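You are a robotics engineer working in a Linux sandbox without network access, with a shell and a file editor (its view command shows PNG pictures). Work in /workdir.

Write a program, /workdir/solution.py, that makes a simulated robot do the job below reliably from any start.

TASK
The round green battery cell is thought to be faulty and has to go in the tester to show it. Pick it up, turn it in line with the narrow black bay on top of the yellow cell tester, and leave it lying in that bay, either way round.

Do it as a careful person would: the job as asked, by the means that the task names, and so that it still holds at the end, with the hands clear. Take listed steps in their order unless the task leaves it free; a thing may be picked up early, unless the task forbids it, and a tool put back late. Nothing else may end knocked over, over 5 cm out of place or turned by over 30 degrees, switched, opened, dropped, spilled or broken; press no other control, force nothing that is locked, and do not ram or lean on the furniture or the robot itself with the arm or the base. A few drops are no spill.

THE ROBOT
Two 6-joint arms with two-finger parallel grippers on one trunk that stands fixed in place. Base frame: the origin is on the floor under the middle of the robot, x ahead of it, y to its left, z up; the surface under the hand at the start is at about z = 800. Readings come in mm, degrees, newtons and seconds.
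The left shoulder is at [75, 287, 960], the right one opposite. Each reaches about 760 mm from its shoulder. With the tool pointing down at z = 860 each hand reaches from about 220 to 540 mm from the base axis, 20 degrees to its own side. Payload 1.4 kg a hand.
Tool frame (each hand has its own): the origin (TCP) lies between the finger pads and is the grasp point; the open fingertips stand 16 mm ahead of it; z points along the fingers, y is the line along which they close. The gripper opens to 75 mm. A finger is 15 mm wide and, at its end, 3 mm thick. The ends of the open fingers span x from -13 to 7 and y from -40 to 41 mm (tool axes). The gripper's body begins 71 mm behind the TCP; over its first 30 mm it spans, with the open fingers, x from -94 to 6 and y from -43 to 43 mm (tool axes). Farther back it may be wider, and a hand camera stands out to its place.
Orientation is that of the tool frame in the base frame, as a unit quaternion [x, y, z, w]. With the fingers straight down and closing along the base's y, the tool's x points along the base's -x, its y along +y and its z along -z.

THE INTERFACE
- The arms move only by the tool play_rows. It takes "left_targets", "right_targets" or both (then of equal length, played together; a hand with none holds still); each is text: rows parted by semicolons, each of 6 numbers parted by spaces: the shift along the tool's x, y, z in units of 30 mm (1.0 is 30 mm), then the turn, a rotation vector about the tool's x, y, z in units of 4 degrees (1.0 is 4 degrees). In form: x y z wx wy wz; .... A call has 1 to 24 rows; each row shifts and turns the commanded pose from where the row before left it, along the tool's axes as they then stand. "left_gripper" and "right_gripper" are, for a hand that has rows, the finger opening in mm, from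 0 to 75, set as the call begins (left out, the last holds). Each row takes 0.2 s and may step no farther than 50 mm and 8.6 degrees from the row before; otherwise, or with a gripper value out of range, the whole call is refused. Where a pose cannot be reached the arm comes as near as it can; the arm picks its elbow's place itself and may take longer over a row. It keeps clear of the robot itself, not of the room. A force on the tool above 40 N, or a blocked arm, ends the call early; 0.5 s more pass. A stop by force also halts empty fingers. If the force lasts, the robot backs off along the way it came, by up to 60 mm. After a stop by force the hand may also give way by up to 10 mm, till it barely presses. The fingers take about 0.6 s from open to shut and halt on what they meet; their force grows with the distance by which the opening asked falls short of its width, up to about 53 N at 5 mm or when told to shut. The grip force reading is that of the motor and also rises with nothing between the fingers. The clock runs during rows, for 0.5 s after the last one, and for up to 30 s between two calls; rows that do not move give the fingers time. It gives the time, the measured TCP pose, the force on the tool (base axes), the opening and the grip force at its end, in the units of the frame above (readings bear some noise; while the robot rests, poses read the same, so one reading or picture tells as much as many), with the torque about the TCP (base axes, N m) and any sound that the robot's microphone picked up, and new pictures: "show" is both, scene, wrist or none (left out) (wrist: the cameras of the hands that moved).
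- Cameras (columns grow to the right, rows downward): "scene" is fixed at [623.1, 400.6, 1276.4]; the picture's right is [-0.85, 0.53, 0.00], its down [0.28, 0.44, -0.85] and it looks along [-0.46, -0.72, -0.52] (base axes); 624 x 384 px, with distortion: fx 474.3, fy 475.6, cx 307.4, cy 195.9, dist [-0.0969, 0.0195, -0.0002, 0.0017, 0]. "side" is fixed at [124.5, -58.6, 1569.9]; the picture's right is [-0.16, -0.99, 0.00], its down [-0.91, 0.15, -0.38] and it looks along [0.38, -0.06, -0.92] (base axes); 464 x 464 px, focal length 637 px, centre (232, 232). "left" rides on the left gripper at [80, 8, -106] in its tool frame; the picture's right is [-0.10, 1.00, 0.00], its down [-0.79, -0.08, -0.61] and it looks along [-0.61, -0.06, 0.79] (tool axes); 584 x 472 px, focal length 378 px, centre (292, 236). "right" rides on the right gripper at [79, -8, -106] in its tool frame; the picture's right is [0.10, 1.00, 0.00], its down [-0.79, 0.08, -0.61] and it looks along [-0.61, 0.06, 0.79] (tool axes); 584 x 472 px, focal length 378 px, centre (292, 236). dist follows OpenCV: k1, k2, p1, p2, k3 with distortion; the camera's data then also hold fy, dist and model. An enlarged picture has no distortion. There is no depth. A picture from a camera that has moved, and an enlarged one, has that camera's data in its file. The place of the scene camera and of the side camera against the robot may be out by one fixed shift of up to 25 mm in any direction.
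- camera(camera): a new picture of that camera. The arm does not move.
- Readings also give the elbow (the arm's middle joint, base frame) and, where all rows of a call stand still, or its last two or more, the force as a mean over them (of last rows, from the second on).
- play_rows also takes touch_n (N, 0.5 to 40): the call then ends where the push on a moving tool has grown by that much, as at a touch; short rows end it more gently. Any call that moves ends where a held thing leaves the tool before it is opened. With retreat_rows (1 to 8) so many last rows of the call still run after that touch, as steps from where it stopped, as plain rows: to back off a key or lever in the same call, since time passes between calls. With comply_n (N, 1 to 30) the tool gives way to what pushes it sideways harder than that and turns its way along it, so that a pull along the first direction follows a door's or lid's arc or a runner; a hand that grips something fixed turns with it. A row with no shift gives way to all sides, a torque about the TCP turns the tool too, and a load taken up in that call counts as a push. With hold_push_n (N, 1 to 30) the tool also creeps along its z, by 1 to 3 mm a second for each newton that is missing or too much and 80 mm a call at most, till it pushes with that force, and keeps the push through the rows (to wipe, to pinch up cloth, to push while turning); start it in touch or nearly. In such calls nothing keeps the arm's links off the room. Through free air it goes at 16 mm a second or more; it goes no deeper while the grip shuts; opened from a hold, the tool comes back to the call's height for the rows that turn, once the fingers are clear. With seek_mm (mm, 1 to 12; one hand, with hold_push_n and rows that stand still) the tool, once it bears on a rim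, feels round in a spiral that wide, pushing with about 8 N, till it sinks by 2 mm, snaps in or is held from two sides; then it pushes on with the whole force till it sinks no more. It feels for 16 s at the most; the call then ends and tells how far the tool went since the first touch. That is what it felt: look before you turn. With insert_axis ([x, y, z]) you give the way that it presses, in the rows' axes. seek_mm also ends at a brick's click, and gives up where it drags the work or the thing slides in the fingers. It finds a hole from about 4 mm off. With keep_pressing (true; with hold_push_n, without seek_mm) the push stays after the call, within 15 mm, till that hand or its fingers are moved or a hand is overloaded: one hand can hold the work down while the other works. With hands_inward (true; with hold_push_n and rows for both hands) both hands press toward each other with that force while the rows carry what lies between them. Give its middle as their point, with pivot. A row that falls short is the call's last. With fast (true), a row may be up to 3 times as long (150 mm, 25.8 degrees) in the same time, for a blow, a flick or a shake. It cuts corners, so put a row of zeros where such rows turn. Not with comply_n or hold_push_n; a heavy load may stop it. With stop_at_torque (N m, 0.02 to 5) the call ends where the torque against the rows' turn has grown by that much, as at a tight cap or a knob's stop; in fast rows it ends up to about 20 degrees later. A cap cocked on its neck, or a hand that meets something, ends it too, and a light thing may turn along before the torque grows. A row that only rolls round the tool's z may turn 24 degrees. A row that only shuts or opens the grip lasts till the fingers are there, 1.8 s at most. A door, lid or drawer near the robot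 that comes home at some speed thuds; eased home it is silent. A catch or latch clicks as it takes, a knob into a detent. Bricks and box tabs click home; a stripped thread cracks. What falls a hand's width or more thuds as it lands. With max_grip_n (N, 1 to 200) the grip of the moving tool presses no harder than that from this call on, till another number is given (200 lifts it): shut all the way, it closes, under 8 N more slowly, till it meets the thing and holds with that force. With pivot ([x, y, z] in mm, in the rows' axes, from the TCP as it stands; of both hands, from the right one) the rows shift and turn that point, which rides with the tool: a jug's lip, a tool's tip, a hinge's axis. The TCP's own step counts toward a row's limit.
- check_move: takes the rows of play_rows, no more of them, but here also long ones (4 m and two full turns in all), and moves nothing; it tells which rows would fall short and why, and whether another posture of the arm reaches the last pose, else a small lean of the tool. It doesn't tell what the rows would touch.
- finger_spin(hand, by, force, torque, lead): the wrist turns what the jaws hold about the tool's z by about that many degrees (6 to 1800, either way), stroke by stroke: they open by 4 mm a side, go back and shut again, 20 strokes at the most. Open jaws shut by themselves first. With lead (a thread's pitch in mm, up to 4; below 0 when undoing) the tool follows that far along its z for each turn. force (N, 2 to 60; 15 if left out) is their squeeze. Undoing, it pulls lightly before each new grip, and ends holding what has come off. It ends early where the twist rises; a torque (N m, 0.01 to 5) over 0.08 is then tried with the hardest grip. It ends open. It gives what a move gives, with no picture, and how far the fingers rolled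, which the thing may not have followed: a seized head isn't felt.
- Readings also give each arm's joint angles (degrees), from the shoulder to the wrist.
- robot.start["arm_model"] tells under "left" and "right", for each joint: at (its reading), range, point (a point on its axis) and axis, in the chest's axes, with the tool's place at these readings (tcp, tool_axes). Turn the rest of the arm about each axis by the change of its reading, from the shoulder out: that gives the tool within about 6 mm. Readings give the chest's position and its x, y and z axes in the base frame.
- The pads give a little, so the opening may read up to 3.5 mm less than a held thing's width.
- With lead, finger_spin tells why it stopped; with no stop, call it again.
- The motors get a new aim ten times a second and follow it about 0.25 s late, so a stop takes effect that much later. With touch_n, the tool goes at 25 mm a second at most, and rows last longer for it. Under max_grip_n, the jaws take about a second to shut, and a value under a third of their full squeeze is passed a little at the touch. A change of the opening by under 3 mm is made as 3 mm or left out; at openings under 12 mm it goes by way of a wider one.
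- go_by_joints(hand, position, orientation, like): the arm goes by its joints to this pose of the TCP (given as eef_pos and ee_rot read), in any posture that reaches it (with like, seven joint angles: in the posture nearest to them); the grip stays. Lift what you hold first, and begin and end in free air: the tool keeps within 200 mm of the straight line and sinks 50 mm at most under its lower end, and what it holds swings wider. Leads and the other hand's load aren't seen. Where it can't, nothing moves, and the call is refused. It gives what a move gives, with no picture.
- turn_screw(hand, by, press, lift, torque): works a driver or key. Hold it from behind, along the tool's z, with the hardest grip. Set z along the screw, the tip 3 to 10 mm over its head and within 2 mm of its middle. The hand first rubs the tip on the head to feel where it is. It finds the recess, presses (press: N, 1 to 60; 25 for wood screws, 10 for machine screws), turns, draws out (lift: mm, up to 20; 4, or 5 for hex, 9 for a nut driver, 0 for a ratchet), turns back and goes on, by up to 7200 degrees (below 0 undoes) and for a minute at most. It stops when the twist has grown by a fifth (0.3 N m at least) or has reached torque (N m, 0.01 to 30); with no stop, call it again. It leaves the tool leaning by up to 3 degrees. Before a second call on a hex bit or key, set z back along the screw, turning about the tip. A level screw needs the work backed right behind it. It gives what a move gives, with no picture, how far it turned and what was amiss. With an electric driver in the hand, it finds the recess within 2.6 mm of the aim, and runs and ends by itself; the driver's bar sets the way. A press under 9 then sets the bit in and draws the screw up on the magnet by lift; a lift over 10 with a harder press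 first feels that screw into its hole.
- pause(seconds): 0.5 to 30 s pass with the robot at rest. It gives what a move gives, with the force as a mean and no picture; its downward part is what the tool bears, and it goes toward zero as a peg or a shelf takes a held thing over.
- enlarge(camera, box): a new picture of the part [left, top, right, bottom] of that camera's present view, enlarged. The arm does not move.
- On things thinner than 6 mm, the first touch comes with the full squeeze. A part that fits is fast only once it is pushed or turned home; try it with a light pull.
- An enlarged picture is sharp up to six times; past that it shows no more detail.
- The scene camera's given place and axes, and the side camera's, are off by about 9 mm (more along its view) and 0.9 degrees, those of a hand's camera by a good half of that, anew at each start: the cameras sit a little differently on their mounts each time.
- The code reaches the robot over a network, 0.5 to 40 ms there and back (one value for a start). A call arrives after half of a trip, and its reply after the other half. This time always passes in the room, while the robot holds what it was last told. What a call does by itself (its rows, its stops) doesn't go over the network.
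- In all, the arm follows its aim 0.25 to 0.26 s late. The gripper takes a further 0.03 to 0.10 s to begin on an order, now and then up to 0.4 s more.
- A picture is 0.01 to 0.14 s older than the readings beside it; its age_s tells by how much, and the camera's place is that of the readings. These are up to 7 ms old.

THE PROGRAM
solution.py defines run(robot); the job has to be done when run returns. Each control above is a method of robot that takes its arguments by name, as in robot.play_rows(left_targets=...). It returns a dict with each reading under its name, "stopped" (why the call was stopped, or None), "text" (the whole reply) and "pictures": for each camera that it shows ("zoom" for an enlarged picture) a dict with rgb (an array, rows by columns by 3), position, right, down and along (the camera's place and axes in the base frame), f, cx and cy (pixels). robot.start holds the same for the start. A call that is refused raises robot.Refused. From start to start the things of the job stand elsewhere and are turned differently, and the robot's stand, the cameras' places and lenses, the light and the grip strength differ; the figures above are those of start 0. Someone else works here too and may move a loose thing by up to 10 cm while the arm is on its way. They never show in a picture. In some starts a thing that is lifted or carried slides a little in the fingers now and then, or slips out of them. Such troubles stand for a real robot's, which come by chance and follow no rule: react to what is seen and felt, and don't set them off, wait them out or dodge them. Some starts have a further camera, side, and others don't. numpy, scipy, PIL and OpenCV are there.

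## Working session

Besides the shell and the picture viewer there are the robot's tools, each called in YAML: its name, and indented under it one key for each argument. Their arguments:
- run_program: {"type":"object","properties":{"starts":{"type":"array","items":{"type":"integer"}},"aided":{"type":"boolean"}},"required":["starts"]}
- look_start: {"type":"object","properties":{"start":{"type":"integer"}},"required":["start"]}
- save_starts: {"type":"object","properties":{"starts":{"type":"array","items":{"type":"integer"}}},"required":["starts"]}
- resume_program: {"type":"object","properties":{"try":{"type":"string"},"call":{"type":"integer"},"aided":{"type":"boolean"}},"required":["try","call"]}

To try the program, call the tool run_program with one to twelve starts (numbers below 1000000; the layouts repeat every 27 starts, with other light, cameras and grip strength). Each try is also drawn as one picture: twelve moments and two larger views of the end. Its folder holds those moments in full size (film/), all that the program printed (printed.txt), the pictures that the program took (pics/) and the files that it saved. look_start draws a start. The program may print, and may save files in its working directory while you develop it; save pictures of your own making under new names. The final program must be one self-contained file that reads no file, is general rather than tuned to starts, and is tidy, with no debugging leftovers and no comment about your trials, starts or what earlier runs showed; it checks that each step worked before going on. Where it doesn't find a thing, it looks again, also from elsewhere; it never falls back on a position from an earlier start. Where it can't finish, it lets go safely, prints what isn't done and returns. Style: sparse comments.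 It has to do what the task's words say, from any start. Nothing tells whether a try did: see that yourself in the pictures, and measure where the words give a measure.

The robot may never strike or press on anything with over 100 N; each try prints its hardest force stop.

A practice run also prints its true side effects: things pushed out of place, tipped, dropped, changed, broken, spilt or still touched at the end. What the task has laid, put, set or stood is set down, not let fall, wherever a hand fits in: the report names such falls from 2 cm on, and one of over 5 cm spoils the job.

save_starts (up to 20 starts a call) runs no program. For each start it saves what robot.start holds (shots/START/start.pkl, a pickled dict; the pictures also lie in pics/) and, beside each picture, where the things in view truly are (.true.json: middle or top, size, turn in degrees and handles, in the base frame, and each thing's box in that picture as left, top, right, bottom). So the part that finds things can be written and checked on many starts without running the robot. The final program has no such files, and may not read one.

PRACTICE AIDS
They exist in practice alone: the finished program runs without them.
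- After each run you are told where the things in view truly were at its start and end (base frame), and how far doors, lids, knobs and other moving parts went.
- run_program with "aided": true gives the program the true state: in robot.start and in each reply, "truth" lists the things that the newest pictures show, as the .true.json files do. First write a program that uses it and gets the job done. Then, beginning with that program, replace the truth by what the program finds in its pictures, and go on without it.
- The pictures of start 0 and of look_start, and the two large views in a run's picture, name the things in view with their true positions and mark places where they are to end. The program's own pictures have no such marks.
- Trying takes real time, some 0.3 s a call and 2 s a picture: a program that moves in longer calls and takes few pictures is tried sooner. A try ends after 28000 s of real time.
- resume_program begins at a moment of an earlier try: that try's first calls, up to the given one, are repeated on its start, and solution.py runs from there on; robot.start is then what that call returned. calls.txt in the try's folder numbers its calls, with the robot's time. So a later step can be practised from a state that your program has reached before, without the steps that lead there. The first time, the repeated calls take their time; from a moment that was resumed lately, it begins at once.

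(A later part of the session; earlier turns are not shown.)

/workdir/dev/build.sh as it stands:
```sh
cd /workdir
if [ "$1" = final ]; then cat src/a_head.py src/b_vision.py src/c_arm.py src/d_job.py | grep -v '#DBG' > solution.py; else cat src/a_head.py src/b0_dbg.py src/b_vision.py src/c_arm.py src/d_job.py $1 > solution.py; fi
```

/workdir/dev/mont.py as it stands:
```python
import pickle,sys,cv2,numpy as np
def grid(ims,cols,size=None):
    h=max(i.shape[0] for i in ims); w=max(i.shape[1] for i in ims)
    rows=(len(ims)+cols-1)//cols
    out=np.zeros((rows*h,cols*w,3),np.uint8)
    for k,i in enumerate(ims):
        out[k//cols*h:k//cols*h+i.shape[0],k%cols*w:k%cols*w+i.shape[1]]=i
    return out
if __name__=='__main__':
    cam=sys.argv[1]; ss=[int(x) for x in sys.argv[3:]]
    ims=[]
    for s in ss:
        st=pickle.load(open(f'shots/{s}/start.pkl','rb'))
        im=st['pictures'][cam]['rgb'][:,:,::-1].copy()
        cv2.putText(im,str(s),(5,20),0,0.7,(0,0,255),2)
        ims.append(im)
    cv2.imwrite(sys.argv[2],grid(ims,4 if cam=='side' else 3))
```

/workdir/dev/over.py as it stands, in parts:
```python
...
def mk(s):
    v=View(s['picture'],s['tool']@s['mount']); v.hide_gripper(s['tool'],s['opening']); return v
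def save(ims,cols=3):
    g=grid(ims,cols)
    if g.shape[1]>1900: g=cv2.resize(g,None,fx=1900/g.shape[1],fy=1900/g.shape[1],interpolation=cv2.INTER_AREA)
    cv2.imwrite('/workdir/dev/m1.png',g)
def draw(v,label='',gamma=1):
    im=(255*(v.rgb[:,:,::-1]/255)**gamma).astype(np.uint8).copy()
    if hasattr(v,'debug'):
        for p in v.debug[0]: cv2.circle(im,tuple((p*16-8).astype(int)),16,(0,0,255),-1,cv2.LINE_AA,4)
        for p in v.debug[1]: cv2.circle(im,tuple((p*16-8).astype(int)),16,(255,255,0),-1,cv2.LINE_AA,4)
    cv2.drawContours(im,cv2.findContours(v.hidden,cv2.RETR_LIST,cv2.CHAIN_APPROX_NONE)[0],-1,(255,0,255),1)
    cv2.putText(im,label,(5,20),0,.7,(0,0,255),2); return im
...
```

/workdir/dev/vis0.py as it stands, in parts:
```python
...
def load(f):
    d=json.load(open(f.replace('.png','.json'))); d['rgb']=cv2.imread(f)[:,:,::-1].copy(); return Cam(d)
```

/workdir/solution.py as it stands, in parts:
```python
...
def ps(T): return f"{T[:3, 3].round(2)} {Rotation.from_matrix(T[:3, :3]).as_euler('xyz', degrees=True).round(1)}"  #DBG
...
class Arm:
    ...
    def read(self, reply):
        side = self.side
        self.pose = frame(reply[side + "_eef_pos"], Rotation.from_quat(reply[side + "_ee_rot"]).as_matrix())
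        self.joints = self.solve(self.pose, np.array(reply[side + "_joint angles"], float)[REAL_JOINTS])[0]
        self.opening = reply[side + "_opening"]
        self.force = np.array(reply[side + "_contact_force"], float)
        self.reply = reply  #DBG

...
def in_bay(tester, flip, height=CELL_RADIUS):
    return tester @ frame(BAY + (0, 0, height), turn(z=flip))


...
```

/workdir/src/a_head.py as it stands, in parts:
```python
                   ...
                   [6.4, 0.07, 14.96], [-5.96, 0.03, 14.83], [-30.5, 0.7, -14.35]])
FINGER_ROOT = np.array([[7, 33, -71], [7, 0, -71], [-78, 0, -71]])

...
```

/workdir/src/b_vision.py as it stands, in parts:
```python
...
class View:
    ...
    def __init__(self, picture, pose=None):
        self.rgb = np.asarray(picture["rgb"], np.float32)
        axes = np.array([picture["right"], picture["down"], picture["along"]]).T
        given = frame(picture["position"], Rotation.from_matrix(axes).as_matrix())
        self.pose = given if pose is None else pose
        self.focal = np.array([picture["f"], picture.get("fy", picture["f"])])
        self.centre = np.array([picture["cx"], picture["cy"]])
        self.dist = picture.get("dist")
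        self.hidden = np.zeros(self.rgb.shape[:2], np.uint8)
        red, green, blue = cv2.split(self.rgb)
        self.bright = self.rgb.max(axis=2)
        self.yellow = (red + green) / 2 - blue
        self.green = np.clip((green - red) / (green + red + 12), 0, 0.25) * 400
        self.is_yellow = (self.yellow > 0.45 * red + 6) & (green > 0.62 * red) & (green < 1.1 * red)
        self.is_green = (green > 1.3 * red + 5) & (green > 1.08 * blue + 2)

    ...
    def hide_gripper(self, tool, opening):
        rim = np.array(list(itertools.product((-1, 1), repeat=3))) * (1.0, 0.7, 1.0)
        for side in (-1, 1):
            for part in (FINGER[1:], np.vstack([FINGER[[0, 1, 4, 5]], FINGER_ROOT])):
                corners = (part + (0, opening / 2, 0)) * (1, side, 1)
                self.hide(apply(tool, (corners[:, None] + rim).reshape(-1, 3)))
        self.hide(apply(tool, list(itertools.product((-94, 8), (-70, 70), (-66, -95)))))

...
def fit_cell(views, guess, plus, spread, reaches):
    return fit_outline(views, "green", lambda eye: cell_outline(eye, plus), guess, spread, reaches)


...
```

View /workdir/dev/m1.png

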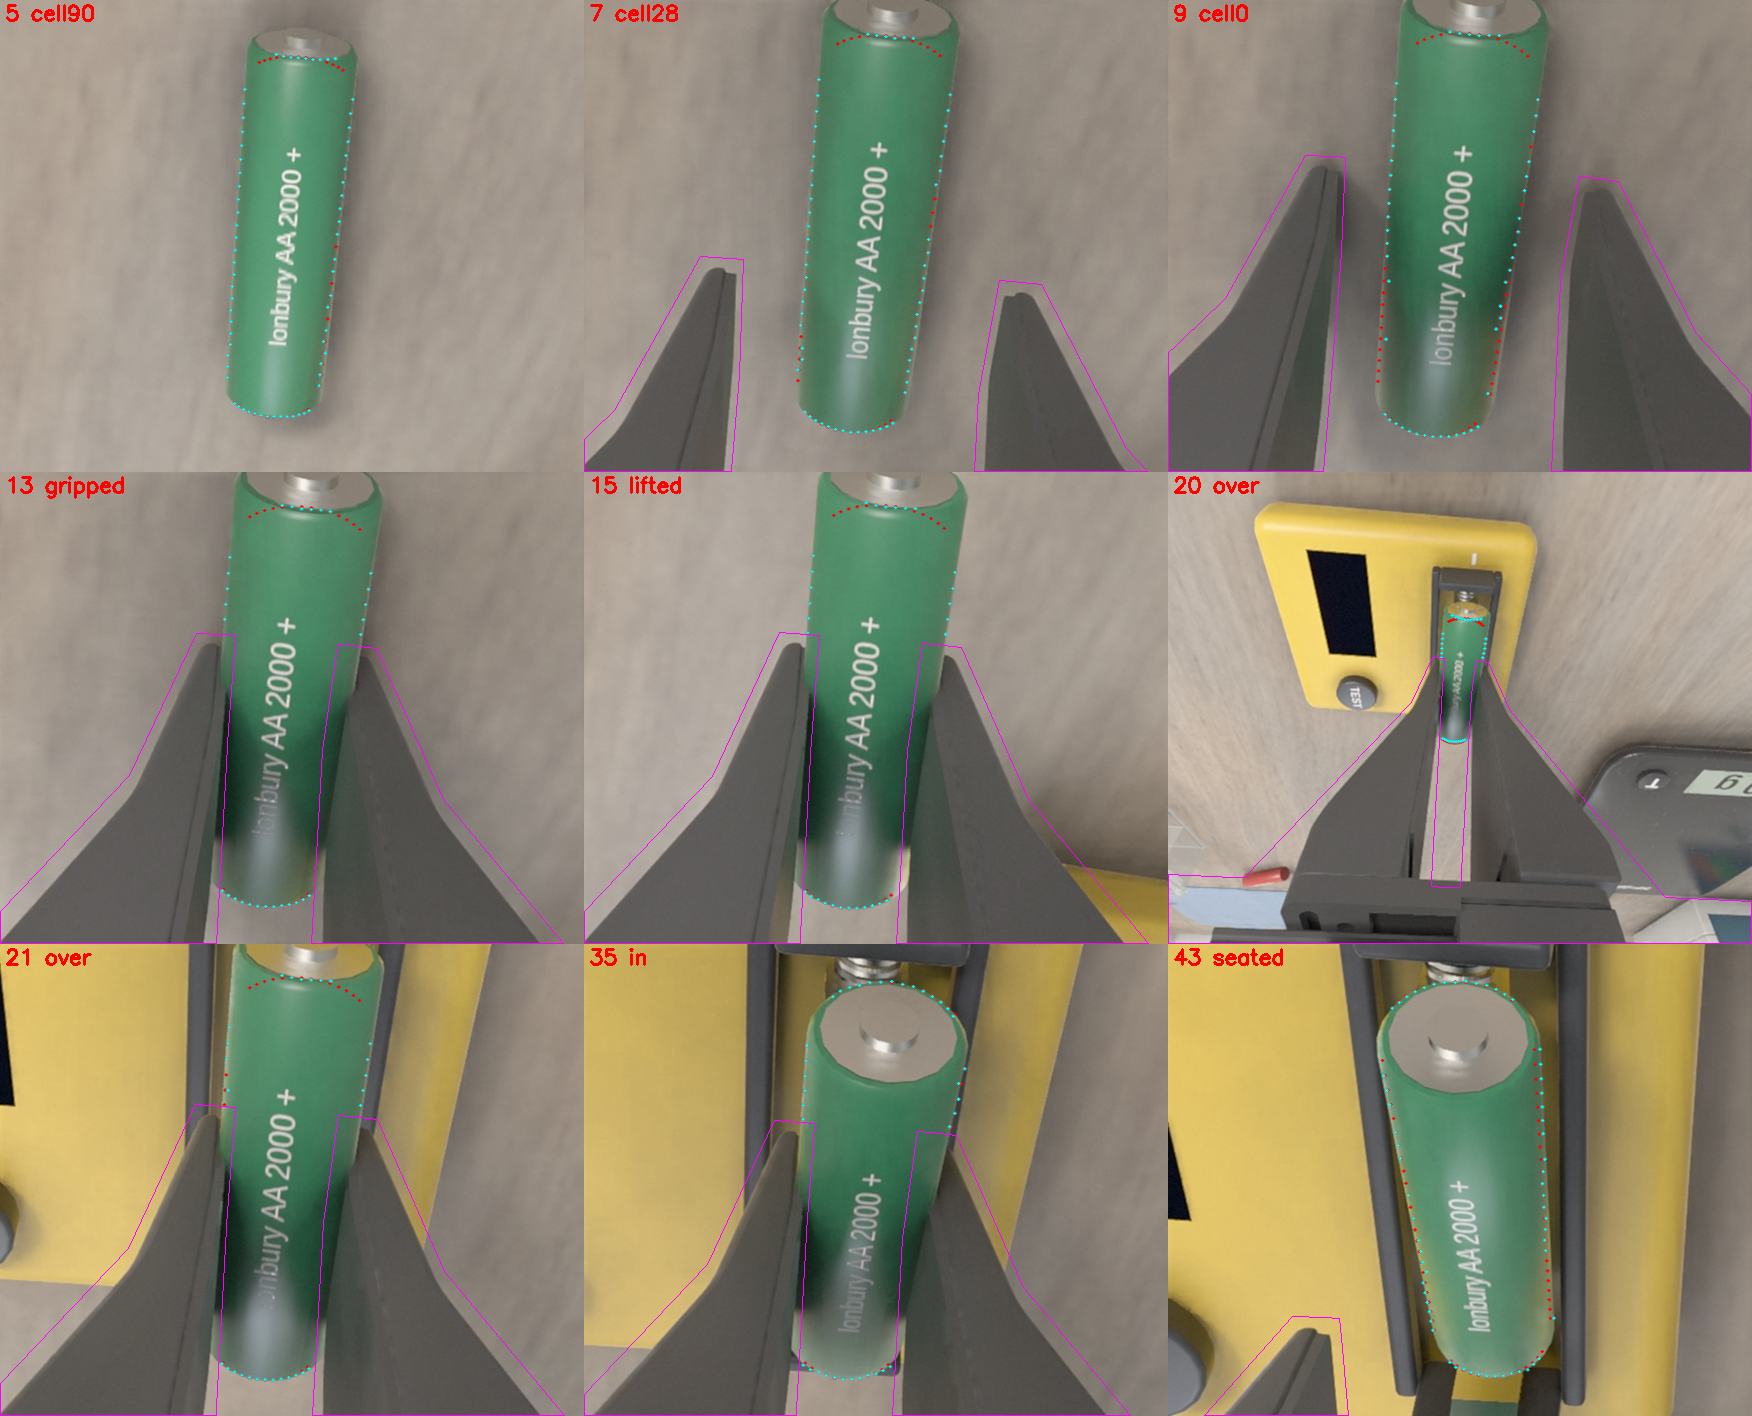

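```bash
cd /workdir; cat > dev/prof.py <<'EOF'
import sys; sys.path[:0]=['/workdir','/workdir/dev']
from over import *
import matplotlib; matplotlib.use('Agg'); import matplotlib.pyplot as plt
items=[('013_start16',5,120),('013_start16',5,330),('013_start16',9,100),('013_start16',9,380),('013_start16',15,100),('013_start16',21,100),('008_start3',9,100),('008_start3',7,330)]
fig,ax=plt.subplots(len(items),2,figsize=(18,16))
for k,(run,i,row) in enumerate(items):
    L,S=pickle.load(open(f'runs/{run}/log.pkl','rb')); im=S[i]['picture']['rgb'].astype(float)
    p=im[row-2:row+3].mean(0); lin=((im/255)**2.2)[row-2:row+3].mean(0)
    g=np.nonzero(p[:,1]-p[:,0]>12)[0]
    for a,u in zip(ax[k],(g[0],g[-1])):
        x=np.arange(u-16,u+17)
        for c,col in enumerate('rgb'): a.plot(x,p[x,c],col+'.-')
        a.plot(x,p[x,1]-p[x,0],'k.-'); a.plot(x,(lin[x,1]-lin[x,0])*600,'m.-'); a.grid(); a.set_ylabel(f'{run[:3]} {i} {row}')
plt.tight_layout(); plt.savefig('dev/m1.png',dpi=90)
EOF
python3 dev/prof.py
```

```text
Traceback (most recent call last):
  File "/workdir/dev/prof.py", line 3, in <module>
    import matplotlib; matplotlib.use('Agg'); import matplotlib.pyplot as plt
    ^^^^^^^^^^^^^^^^^
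ModuleNotFoundError: No module named 'matplotlib'
```

View /workdir/dev/m1.png

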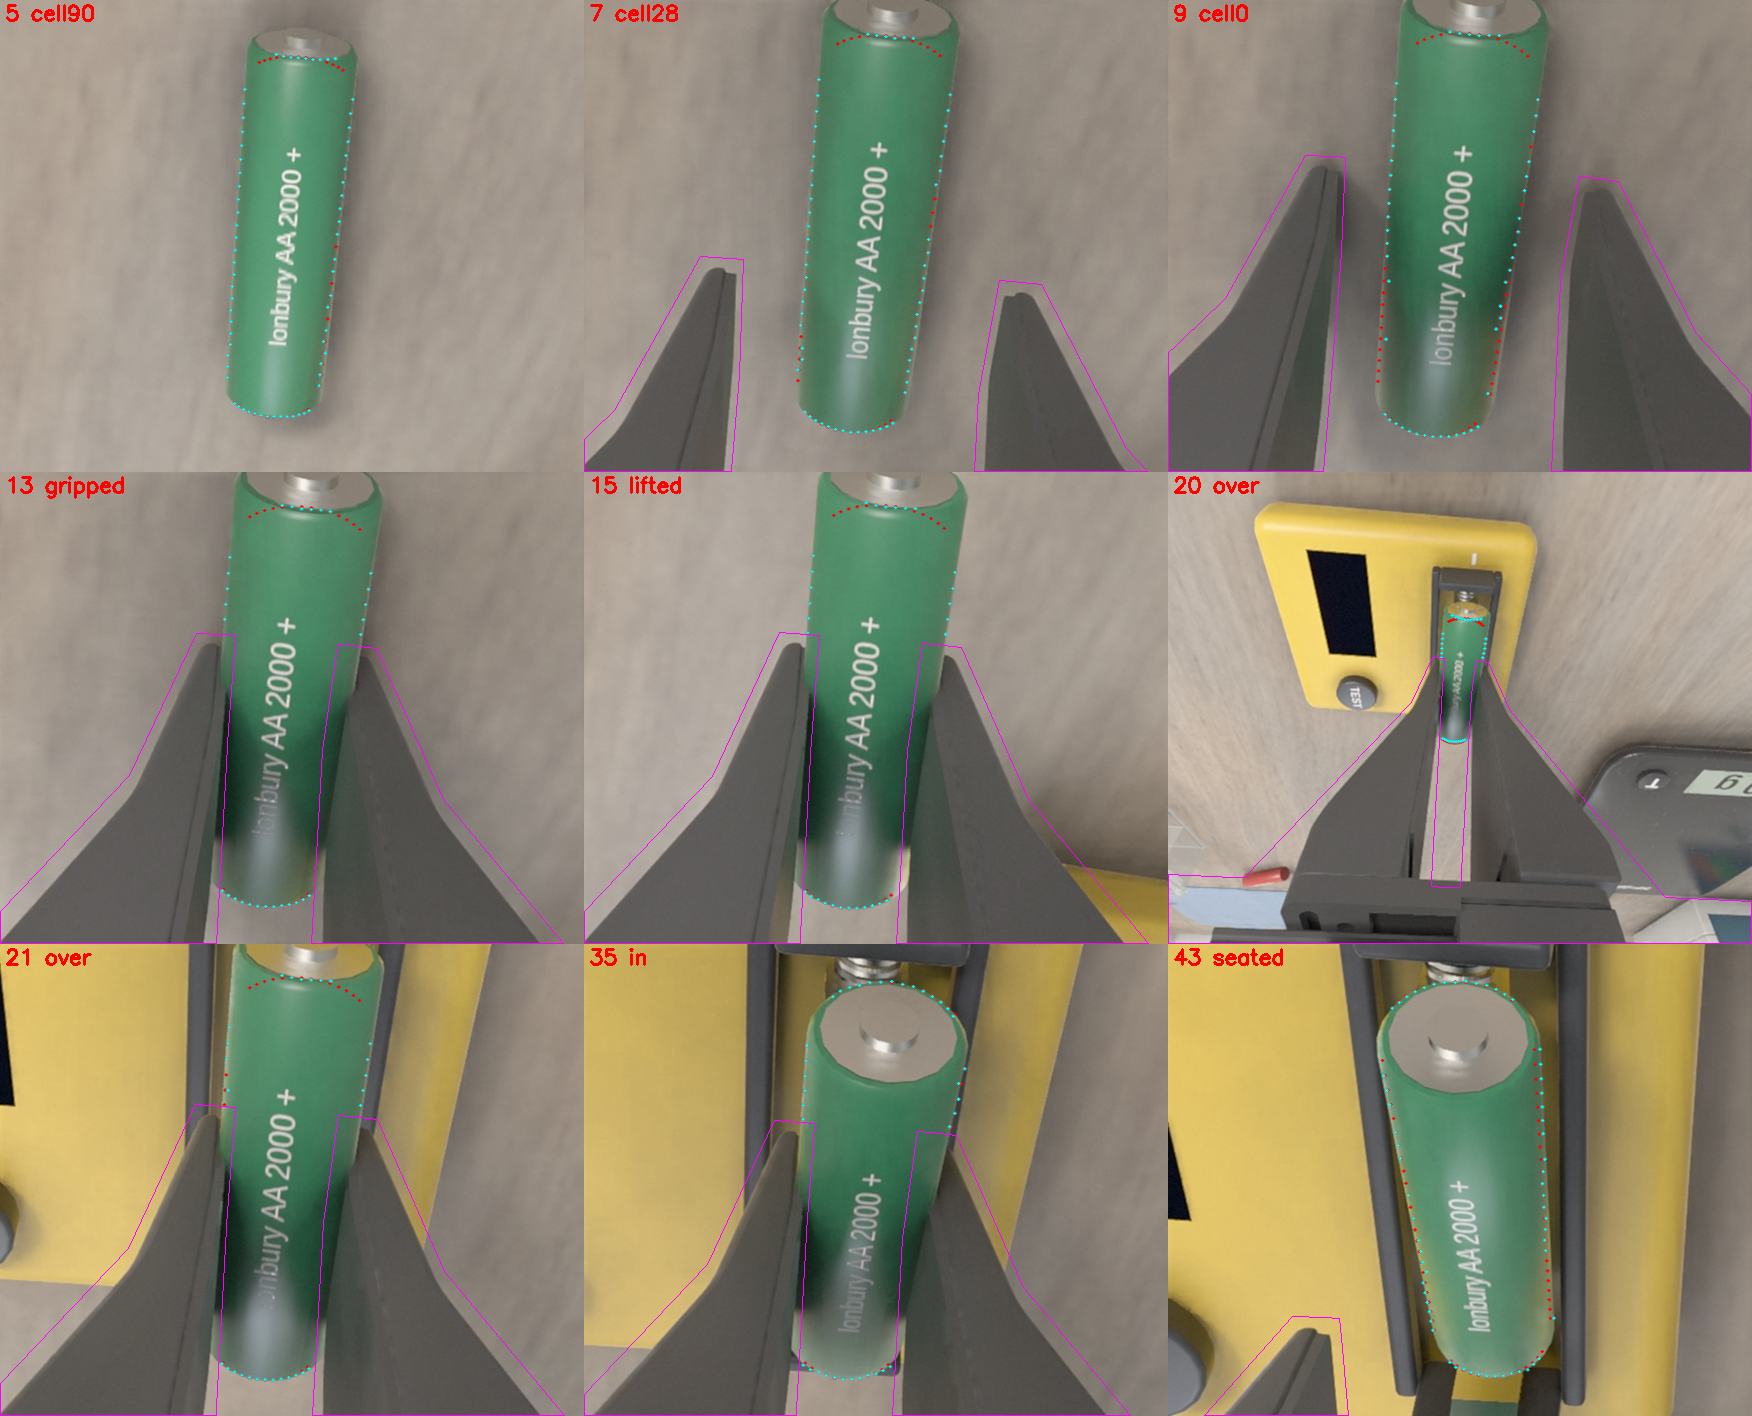

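```bash
cd /workdir; cat > dev/prof.py <<'EOF'
import sys; sys.path[:0]=['/workdir','/workdir/dev']
from over import *
items=[('013_start16',5,120),('013_start16',5,330),('013_start16',9,100),('013_start16',9,380),('013_start16',15,100),('013_start16',21,100),('008_start3',9,100),('008_start3',7,330)]
ims=[]
for k,(run,i,row) in enumerate(items):
    L,S=pickle.load(open(f'runs/{run}/log.pkl','rb')); im=S[i]['picture']['rgb'].astype(float)
    p=im[row-2:row+3].mean(0); lin=((im/255)**2.2)[row-2:row+3].mean(0)
    g=np.nonzero(p[:,1]-p[:,0]>12)[0]
    for u in (g[0],g[-1]):
        x=np.arange(u-16,u+17); c=np.full((330,33*12,3),255,np.uint8)
        c[:60]=cv2.resize(im[row-2:row+3,x,::-1].astype(np.uint8),(33*12,60),interpolation=cv2.INTER_NEAREST)
        for xx in range(0,33,2): cv2.line(c,(xx*12+6,60),(xx*12+6,330),(230,230,230))
        cv2.line(c,(0,280),(400,280),(150,150,150))
        for y,col in ((p[x,0],(0,0,255)),(p[x,1],(0,160,0)),(p[x,2],(255,0,0)),(p[x,1]-p[x,0],(0,0,0)),((lin[x,1]-lin[x,0])*600,(255,0,255))):
            cv2.polylines(c,[np.c_[np.arange(33)*12+6,280-y].astype(np.int32)],False,col,2)
        cv2.putText(c,f'{run[:3]} {i} {row}',(5,80),0,.6,(0,0,0),1); ims.append(np.pad(c,((2,2),(2,2),(0,0))))
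save(ims,4)
EOF
python3 dev/prof.py
```

```text
(no output)
```

View /workdir/dev/m1.png

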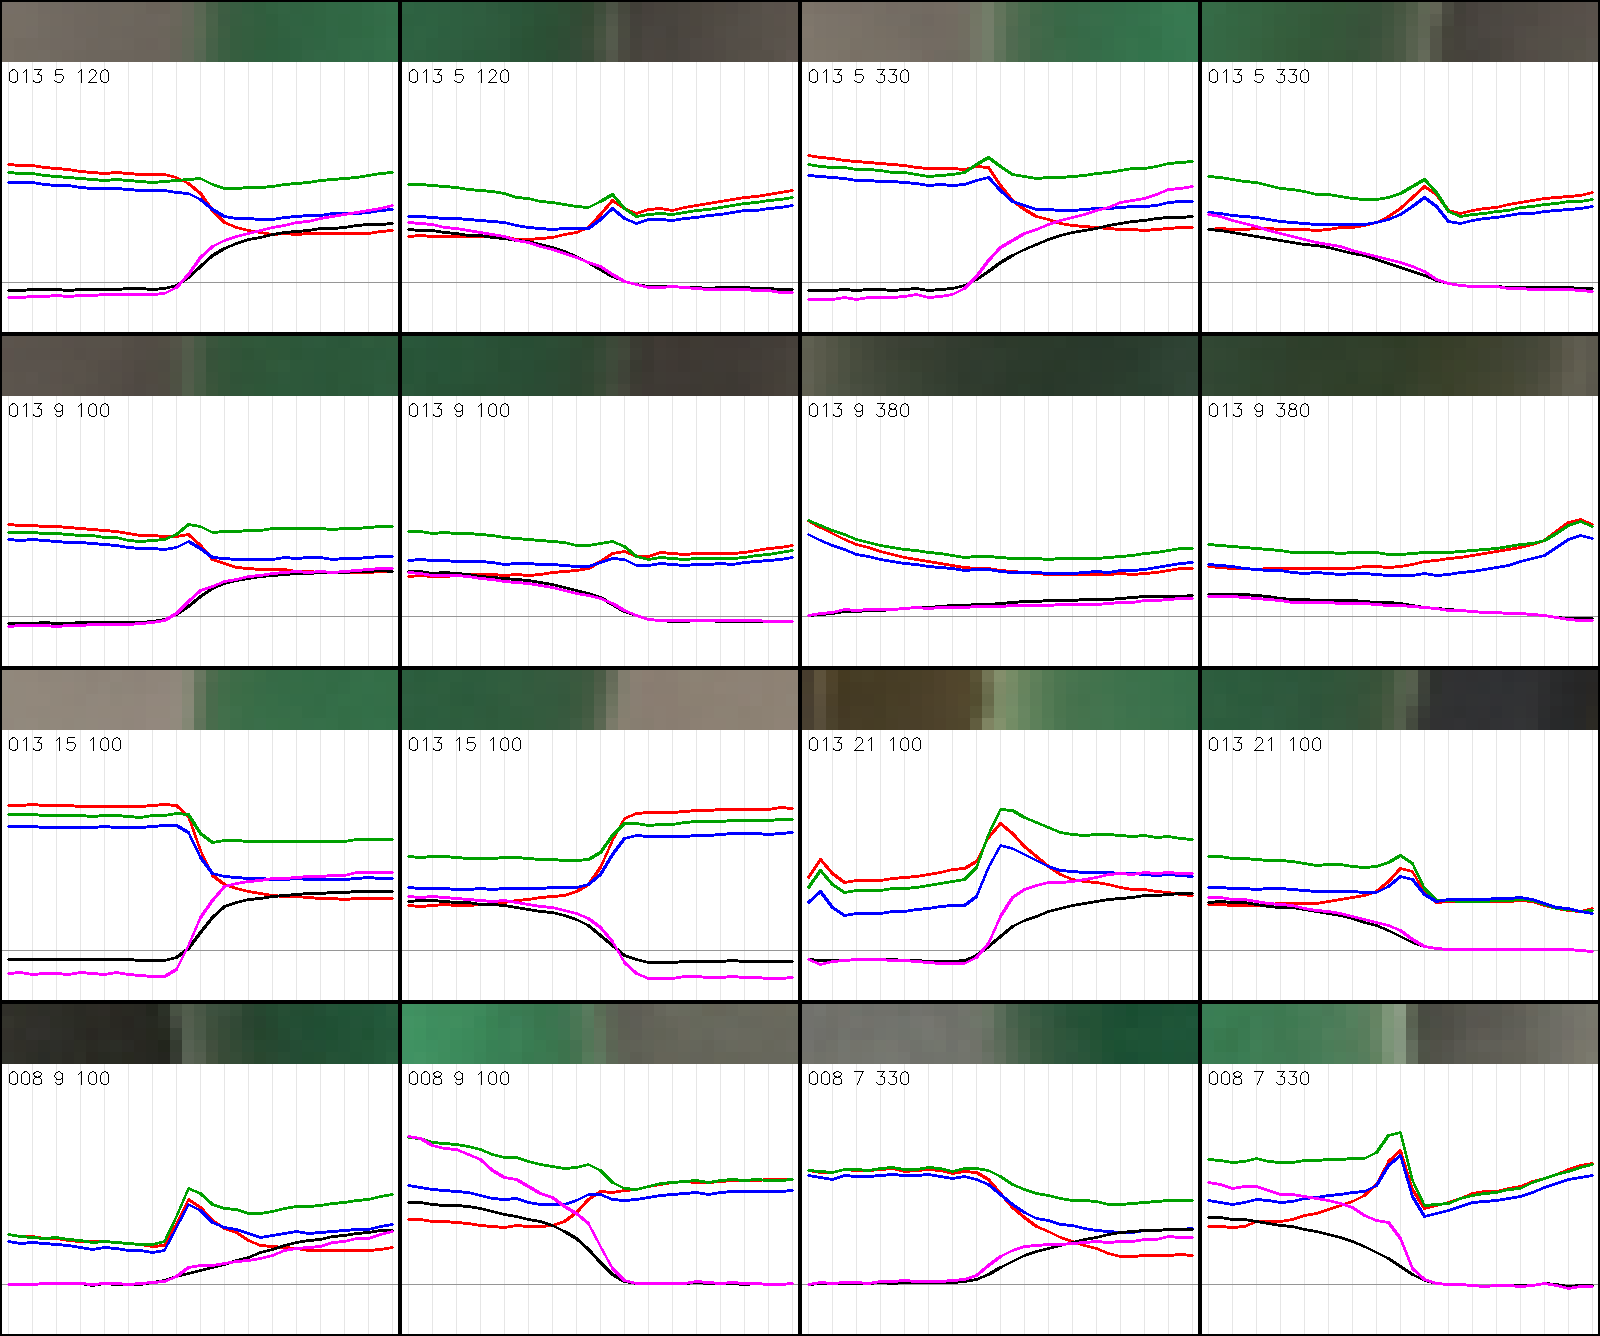

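```bash
cd /workdir; python3 - <<'EOF'
p='src/b_vision.py'; s=open(p).read()
s=s.replace("self.green = np.clip((green - red) / (green + red + 12), 0, 0.25) * 400","self.green = np.maximum(1200 * ((green / 255) ** 2.2 - (red / 255) ** 2.2), -80)")
s=s.replace("FINGER_ROOT","FINGER_ROOT")
open(p,'w').write(s)
p='src/a_head.py'; s=open(p).read()
s=s.replace("[[7, 33, -71], [7, 0, -71], [-78, 0, -71]]","[[7, 33, -71], [7, 3, -71], [-78, 3, -71]]")
open(p,'w').write(s)
EOF
sh dev/build.sh; cat > dev/t_cell.py <<'EOF'
import sys; sys.path[:0]=['/workdir','/workdir/dev']
from over import *
import solution
run,plus=sys.argv[1],int(sys.argv[2]); show=list(map(int,sys.argv[3:]))
L,S=pickle.load(open(run+'/log.pkl','rb')); ims=[]; T=None
for i,s in enumerate(S):
    if 'cell' not in s: continue
    v=mk(s); zoom=v.focal[0]>400
    if not zoom:
        T=s['cell'] if T is None else (s['tool']@inv(last)@T if held else T)
        T,sh,n=fit_cell([v],T,plus,(8,8,8,1,3,6),(14,9,6,4,3))
    else: T,sh,n=fit_cell([v],T,plus,(4,4,4,1,4,4),(8,5,4))
    last=s['tool']; held=s['opening']<16
    o=f"{i} {s['tag']:8s} z{v.focal[0]/378.5:.1f} {sh:.2f} {n} base {ps(T)} tool {ps(inv(s['tool'])@T)}"
    if s['tag'] in('over','in','open','seated'): o+=' bay '+ps(inv(in_bay(s['tester'],0,0))@T)
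    print(o)
    if i in show: ims.append(draw(v,f"{i} {s['tag']}",.7))
if ims: save(ims)
EOF
python3 dev/t_cell.py runs/013_start16 -1 5 7 9 13 15 20 21 35 43
```

```text
4 cell90   z1.0 0.97 74 base [ 298.12 -121.38  807.32] [ 0.  -0.4  6.1] tool [ -1.61   2.93 100.87] [179.9   1.  179. ]
5 cell90   z4.0 0.97 74 base [ 298.02 -121.33  807.72] [ 0.  -0.   6.2] tool [ -1.51   2.99 100.47] [179.9   0.6 179. ]
6 cell28   z1.0 0.92 70 base [ 298.17 -120.69  807.22] [ 0.  -0.3  6.5] tool [ 3.46  0.18 33.19] [ 179.8    0.4 -180. ]
7 cell28   z3.5 0.96 73 base [ 297.84 -120.72  807.75] [0.  0.3 6.6] tool [ 3.79  0.19 32.65] [179.8  -0.2 179.9]
8 cell0    z1.0 0.78 59 base [ 298.87 -120.82  805.15] [ 0.  -0.4  6.8] tool [ 4.24 -0.7   9.77] [179.1   0.8 179.7]
9 cell0    z3.2 0.70 53 base [ 298.23 -120.96  806.12] [0.  0.5 6.6] tool [ 4.91 -0.75  8.81] [179.1  -0.1 179.8]
10 cell0    z1.0 0.83 63 base [ 298.58 -121.01  804.62] [ 0.  -0.3  6.8] tool [ 4.35 -0.79  9.66] [179.6   0.1 179.8]
11 cell0    z3.2 0.72 55 base [ 298.09 -121.12  805.33] [0.  0.4 6.6] tool [ 4.86 -0.84  8.96] [ 179.6   -0.6 -180. ]
12 gripped  z1.0 0.86 36 base [ 298.39 -118.85  805.04] [0.  0.2 6.2] tool [4.95 0.01 8.85] [ 179.3   -0.4 -179.7]
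13 gripped  z3.2 1.00 43 base [ 298.22 -118.82  805.27] [0.  0.4 6.4] tool [5.12 0.06 8.61] [ 179.3   -0.6 -179.9]
14 lifted   z1.0 0.90 38 base [ 297.62 -118.97  852.47] [-0.1  0.3  6.6] tool [ 6.15 -0.03  7.51] [ 179.3   -0.5 -179.9]
15 lifted   z3.2 0.88 38 base [ 297.99 -118.87  851.89] [-0.1 -0.1  6.5] tool [5.78 0.02 8.08] [ 179.3   -0.2 -179.9]
16 over     z1.0 0.98 41 base [389.47 -15.43 859.9 ] [ 0.3 -6.5 -0.4] tool [6.31 0.1  7.25] [179.3  -0.8 179.9] bay [-10.31   0.03  37.1 ] [-0.2 -7.3 -1. ]
17 over     z3.2 0.95 41 base [390.45 -15.46 858.76] [ 0.3 -7.5 -0.6] tool [5.49 0.06 8.51] [ 179.3    0.2 -179.9] bay [-9.32 -0.02 35.97] [-0.2 -8.3 -1.2]
18 over     z1.0 0.98 41 base [392.39 -15.46 848.82] [-0.2 -8.7 -0.3] tool [4.76 0.14 9.52] [179.3   0.8 180. ] bay [-6.02 -1.43 25.9 ] [-0.7 -9.4 -1.2]
19 over     z3.2 1.00 43 base [391.68 -15.54 849.58] [-0.2 -8.2 -0.4] tool [5.37 0.06 8.66] [ 179.3    0.3 -179.9] bay [-6.75 -1.5  26.65] [-0.7 -8.9 -1.3]
20 over     z1.0 1.00 42 base [390.   -14.28 849.56] [-0.2 -8.2 -0. ] tool [5.16 0.14 8.92] [179.3   0.4 179.9] bay [-8.16 -0.27 26.41] [-0.8 -9.  -0.9]
21 over     z3.2 1.00 43 base [389.74 -14.36 849.81] [-0.2 -8.1 -0.2] tool [5.39 0.06 8.64] [ 179.3    0.3 -179.9] bay [-8.43 -0.34 26.65] [-0.8 -8.9 -1.1]
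22 over     z1.0 0.98 41 base [389.77 -14.4  846.2 ] [-0.3 -7.7  0.1] tool [5.07 0.14 9.11] [179.3   0.2 179.9] bay [-8.74 -0.21 23.6 ] [-0.9 -8.6 -0.7]
23 over     z3.2 1.00 43 base [389.43 -14.48 846.58] [-0.3 -7.9 -0.1] tool [5.36 0.06 8.69] [ 179.3    0.3 -179.9] bay [-9.09 -0.29 23.97] [-0.9 -8.8 -0.9]
24 in       z1.0 1.00 42 base [389.82 -14.42 845.8 ] [-0.3 -8.1  0.1] tool [5.03 0.12 9.12] [179.3   0.5 179.9] bay [-8.77 -0.16 23.57] [-0.8 -8.9 -0.7]
25 in       z3.2 1.00 43 base [389.4  -14.48 846.21] [-0.3 -7.8 -0.1] tool [5.38 0.06 8.65] [ 179.3    0.2 -179.9] bay [-9.19 -0.21 23.98] [-0.8 -8.7 -0.9]
26 in       z1.0 1.00 42 base [389.6  -14.12 845.55] [-0.3 -7.9  0.1] tool [5.12 0.12 8.95] [179.3   0.3 179.9] bay [-8.9   0.01 23.57] [-0.8 -8.8 -0.7]
27 in       z3.2 1.00 43 base [389.23 -14.2  845.92] [-0.3 -7.5 -0.1] tool [5.44 0.04 8.54] [ 179.3   -0.1 -179.9] bay [-9.28 -0.06 23.93] [-0.8 -8.4 -0.9]
28 in       z1.0 0.93 39 base [389.7  -13.64 844.6 ] [-0.2 -5.9  0. ] tool [5.18 0.09 8.49] [179.3  -1.8 180. ] bay [-8.76  0.33 23.14] [-0.7 -6.8 -0.8]
29 in       z3.3 1.00 43 base [389.36 -13.7  844.91] [-0.2 -5.8 -0.1] tool [5.48 0.04 8.13] [ 179.3   -1.9 -179.9] bay [-9.11  0.28 23.45] [-0.7 -6.7 -0.9]
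30 in       z1.0 0.93 37 base [390.29 -13.24 843.11] [ 0.  -1.4  0.1] tool [5.1  0.07 7.56] [ 179.3   -6.6 -180. ] bay [-8.11  0.73 21.44] [-0.4 -2.2 -0.8]
31 in       z3.5 0.90 38 base [389.96 -13.27 843.44] [ 0.  -1.1  0.1] tool [5.38 0.04 7.19] [ 179.3   -6.8 -179.9] bay [-8.44  0.7  21.76] [-0.4 -2.  -0.8]
32 in       z1.0 0.95 36 base [390.65 -12.96 841.3 ] [0.2 5.1 0.3] tool [5.16 0.05 5.92] [179.3 -13.4 180. ] bay [-7.66  1.09 19.57] [-0.2  4.3 -0.6]
33 in       z3.1 0.97 39 base [390.43 -13.   841.55] [0.2 5.4 0.3] tool [5.33 0.01 5.64] [179.3 -13.7 180. ] bay [-7.88  1.05 19.82] [-0.2  4.6 -0.6]
34 in       z1.0 0.95 35 base [391.2  -12.81 840.36] [0.4 8.3 0.2] tool [ 5.19 -0.    5.04] [ 179.3  -16.7 -179.9] bay [-7.44  1.28 18.68] [-0.1  7.5 -0.7]
35 in       z3.2 0.89 34 base [391.08 -12.81 840.51] [0.4 8.6 0.4] tool [5.29 0.   4.87] [179.3 -17.  180. ] bay [-7.57  1.28 18.83] [-0.1  7.8 -0.6]
36 in       z1.0 0.97 36 base [390.94 -12.71 841.23] [0.4 8.5 0.3] tool [5.32 0.   4.85] [ 179.3  -16.9 -179.9] bay [-7.44  1.38 18.94] [-0.1  7.7 -0.6]
37 in       z3.2 0.97 37 base [391.07 -12.69 841.1 ] [0.4 8.6 0.4] tool [5.22 0.02 4.99] [179.3 -17.  180. ] bay [-7.31  1.4  18.81] [-0.1  7.8 -0.6]
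38 open     z1.0 0.76 55 base [390.35 -12.67 843.67] [ 0.8 11.8  2.4] tool [6.25 0.67 2.97] [180.  -20.2 178. ] bay [-8.61  2.3  20.39] [-0.1 10.9  1.3]
39 open     z3.3 0.57 43 base [390.49 -12.55 843.37] [ 1.  12.4  2.9] tool [6.15 0.79 3.29] [-179.8  -20.8  177.4] bay [-8.46  2.41 20.09] [ 0.  11.5  1.9]
40 seated   z1.0 0.59 45 base [382.87 -13.11 848.7 ] [ 0.6 22.6  1.9] tool [16.78 -0.04 21.13] [179.8 -31.3 178.4] bay [-16.18   1.89  25.59] [-0.1 21.8  0.8]
41 seated   z3.7 0.50 38 base [384.62 -13.31 846.55] [ 0.  22.9  0.3] tool [15.37 -0.28 23.52] [ 178.9  -31.5 -179.9] bay [-14.4    1.64  23.47] [-0.8 22.  -0.8]
42 seated   z1.0 0.97 74 base [392.13 -13.38 835.93] [ 0.2 19.1  0.8] tool [  9.92 -27.15  38.45] [ 178.2  -28.2 -180. ] bay [-6.76  1.26 13.07] [-0.5 18.  -0.2]
43 seated   z3.7 0.84 64 base [391.27 -13.22 837.23] [ 0.1 19.6  0.6] tool [ 10.56 -26.94  37.03] [ 178.1  -28.7 -179.8] bay [-7.65  1.45 14.36] [-0.6 18.4 -0.4]
44 seated   z1.0 0.97 74 base [391.94 -12.89 836.87] [-0.1 19.1 -0.1] tool [ 8.91 26.07 31.75] [179.6 -27.3 179.7] bay [-6.86  2.1  13.3 ] [-1.1 18.2 -1.2]
45 seated   z3.7 0.88 67 base [390.91 -13.33 838.35] [-0.1 19.7  0.1] tool [ 9.71 25.62 30.13] [179.6 -28.  179.6] bay [-7.91  1.69 14.78] [-1.1 18.9 -1.1]
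46 seated   z1.0 0.95 72 base [391.55 -11.58 836.53] [ 0.1 19.4  0.5] tool [-8.76  1.56 49.95] [179.  -27.5 179.8] bay [-6.76  1.65 13.32] [-0.6 18.5 -0.6]
47 seated   z4.0 0.84 64 base [390.32 -11.77 838.21] [ 0.  19.7  0.4] tool [-7.78  1.4  48.11] [179.  -27.9 180. ] bay [-8.02  1.5  14.98] [-0.6 18.8 -0.7]
```

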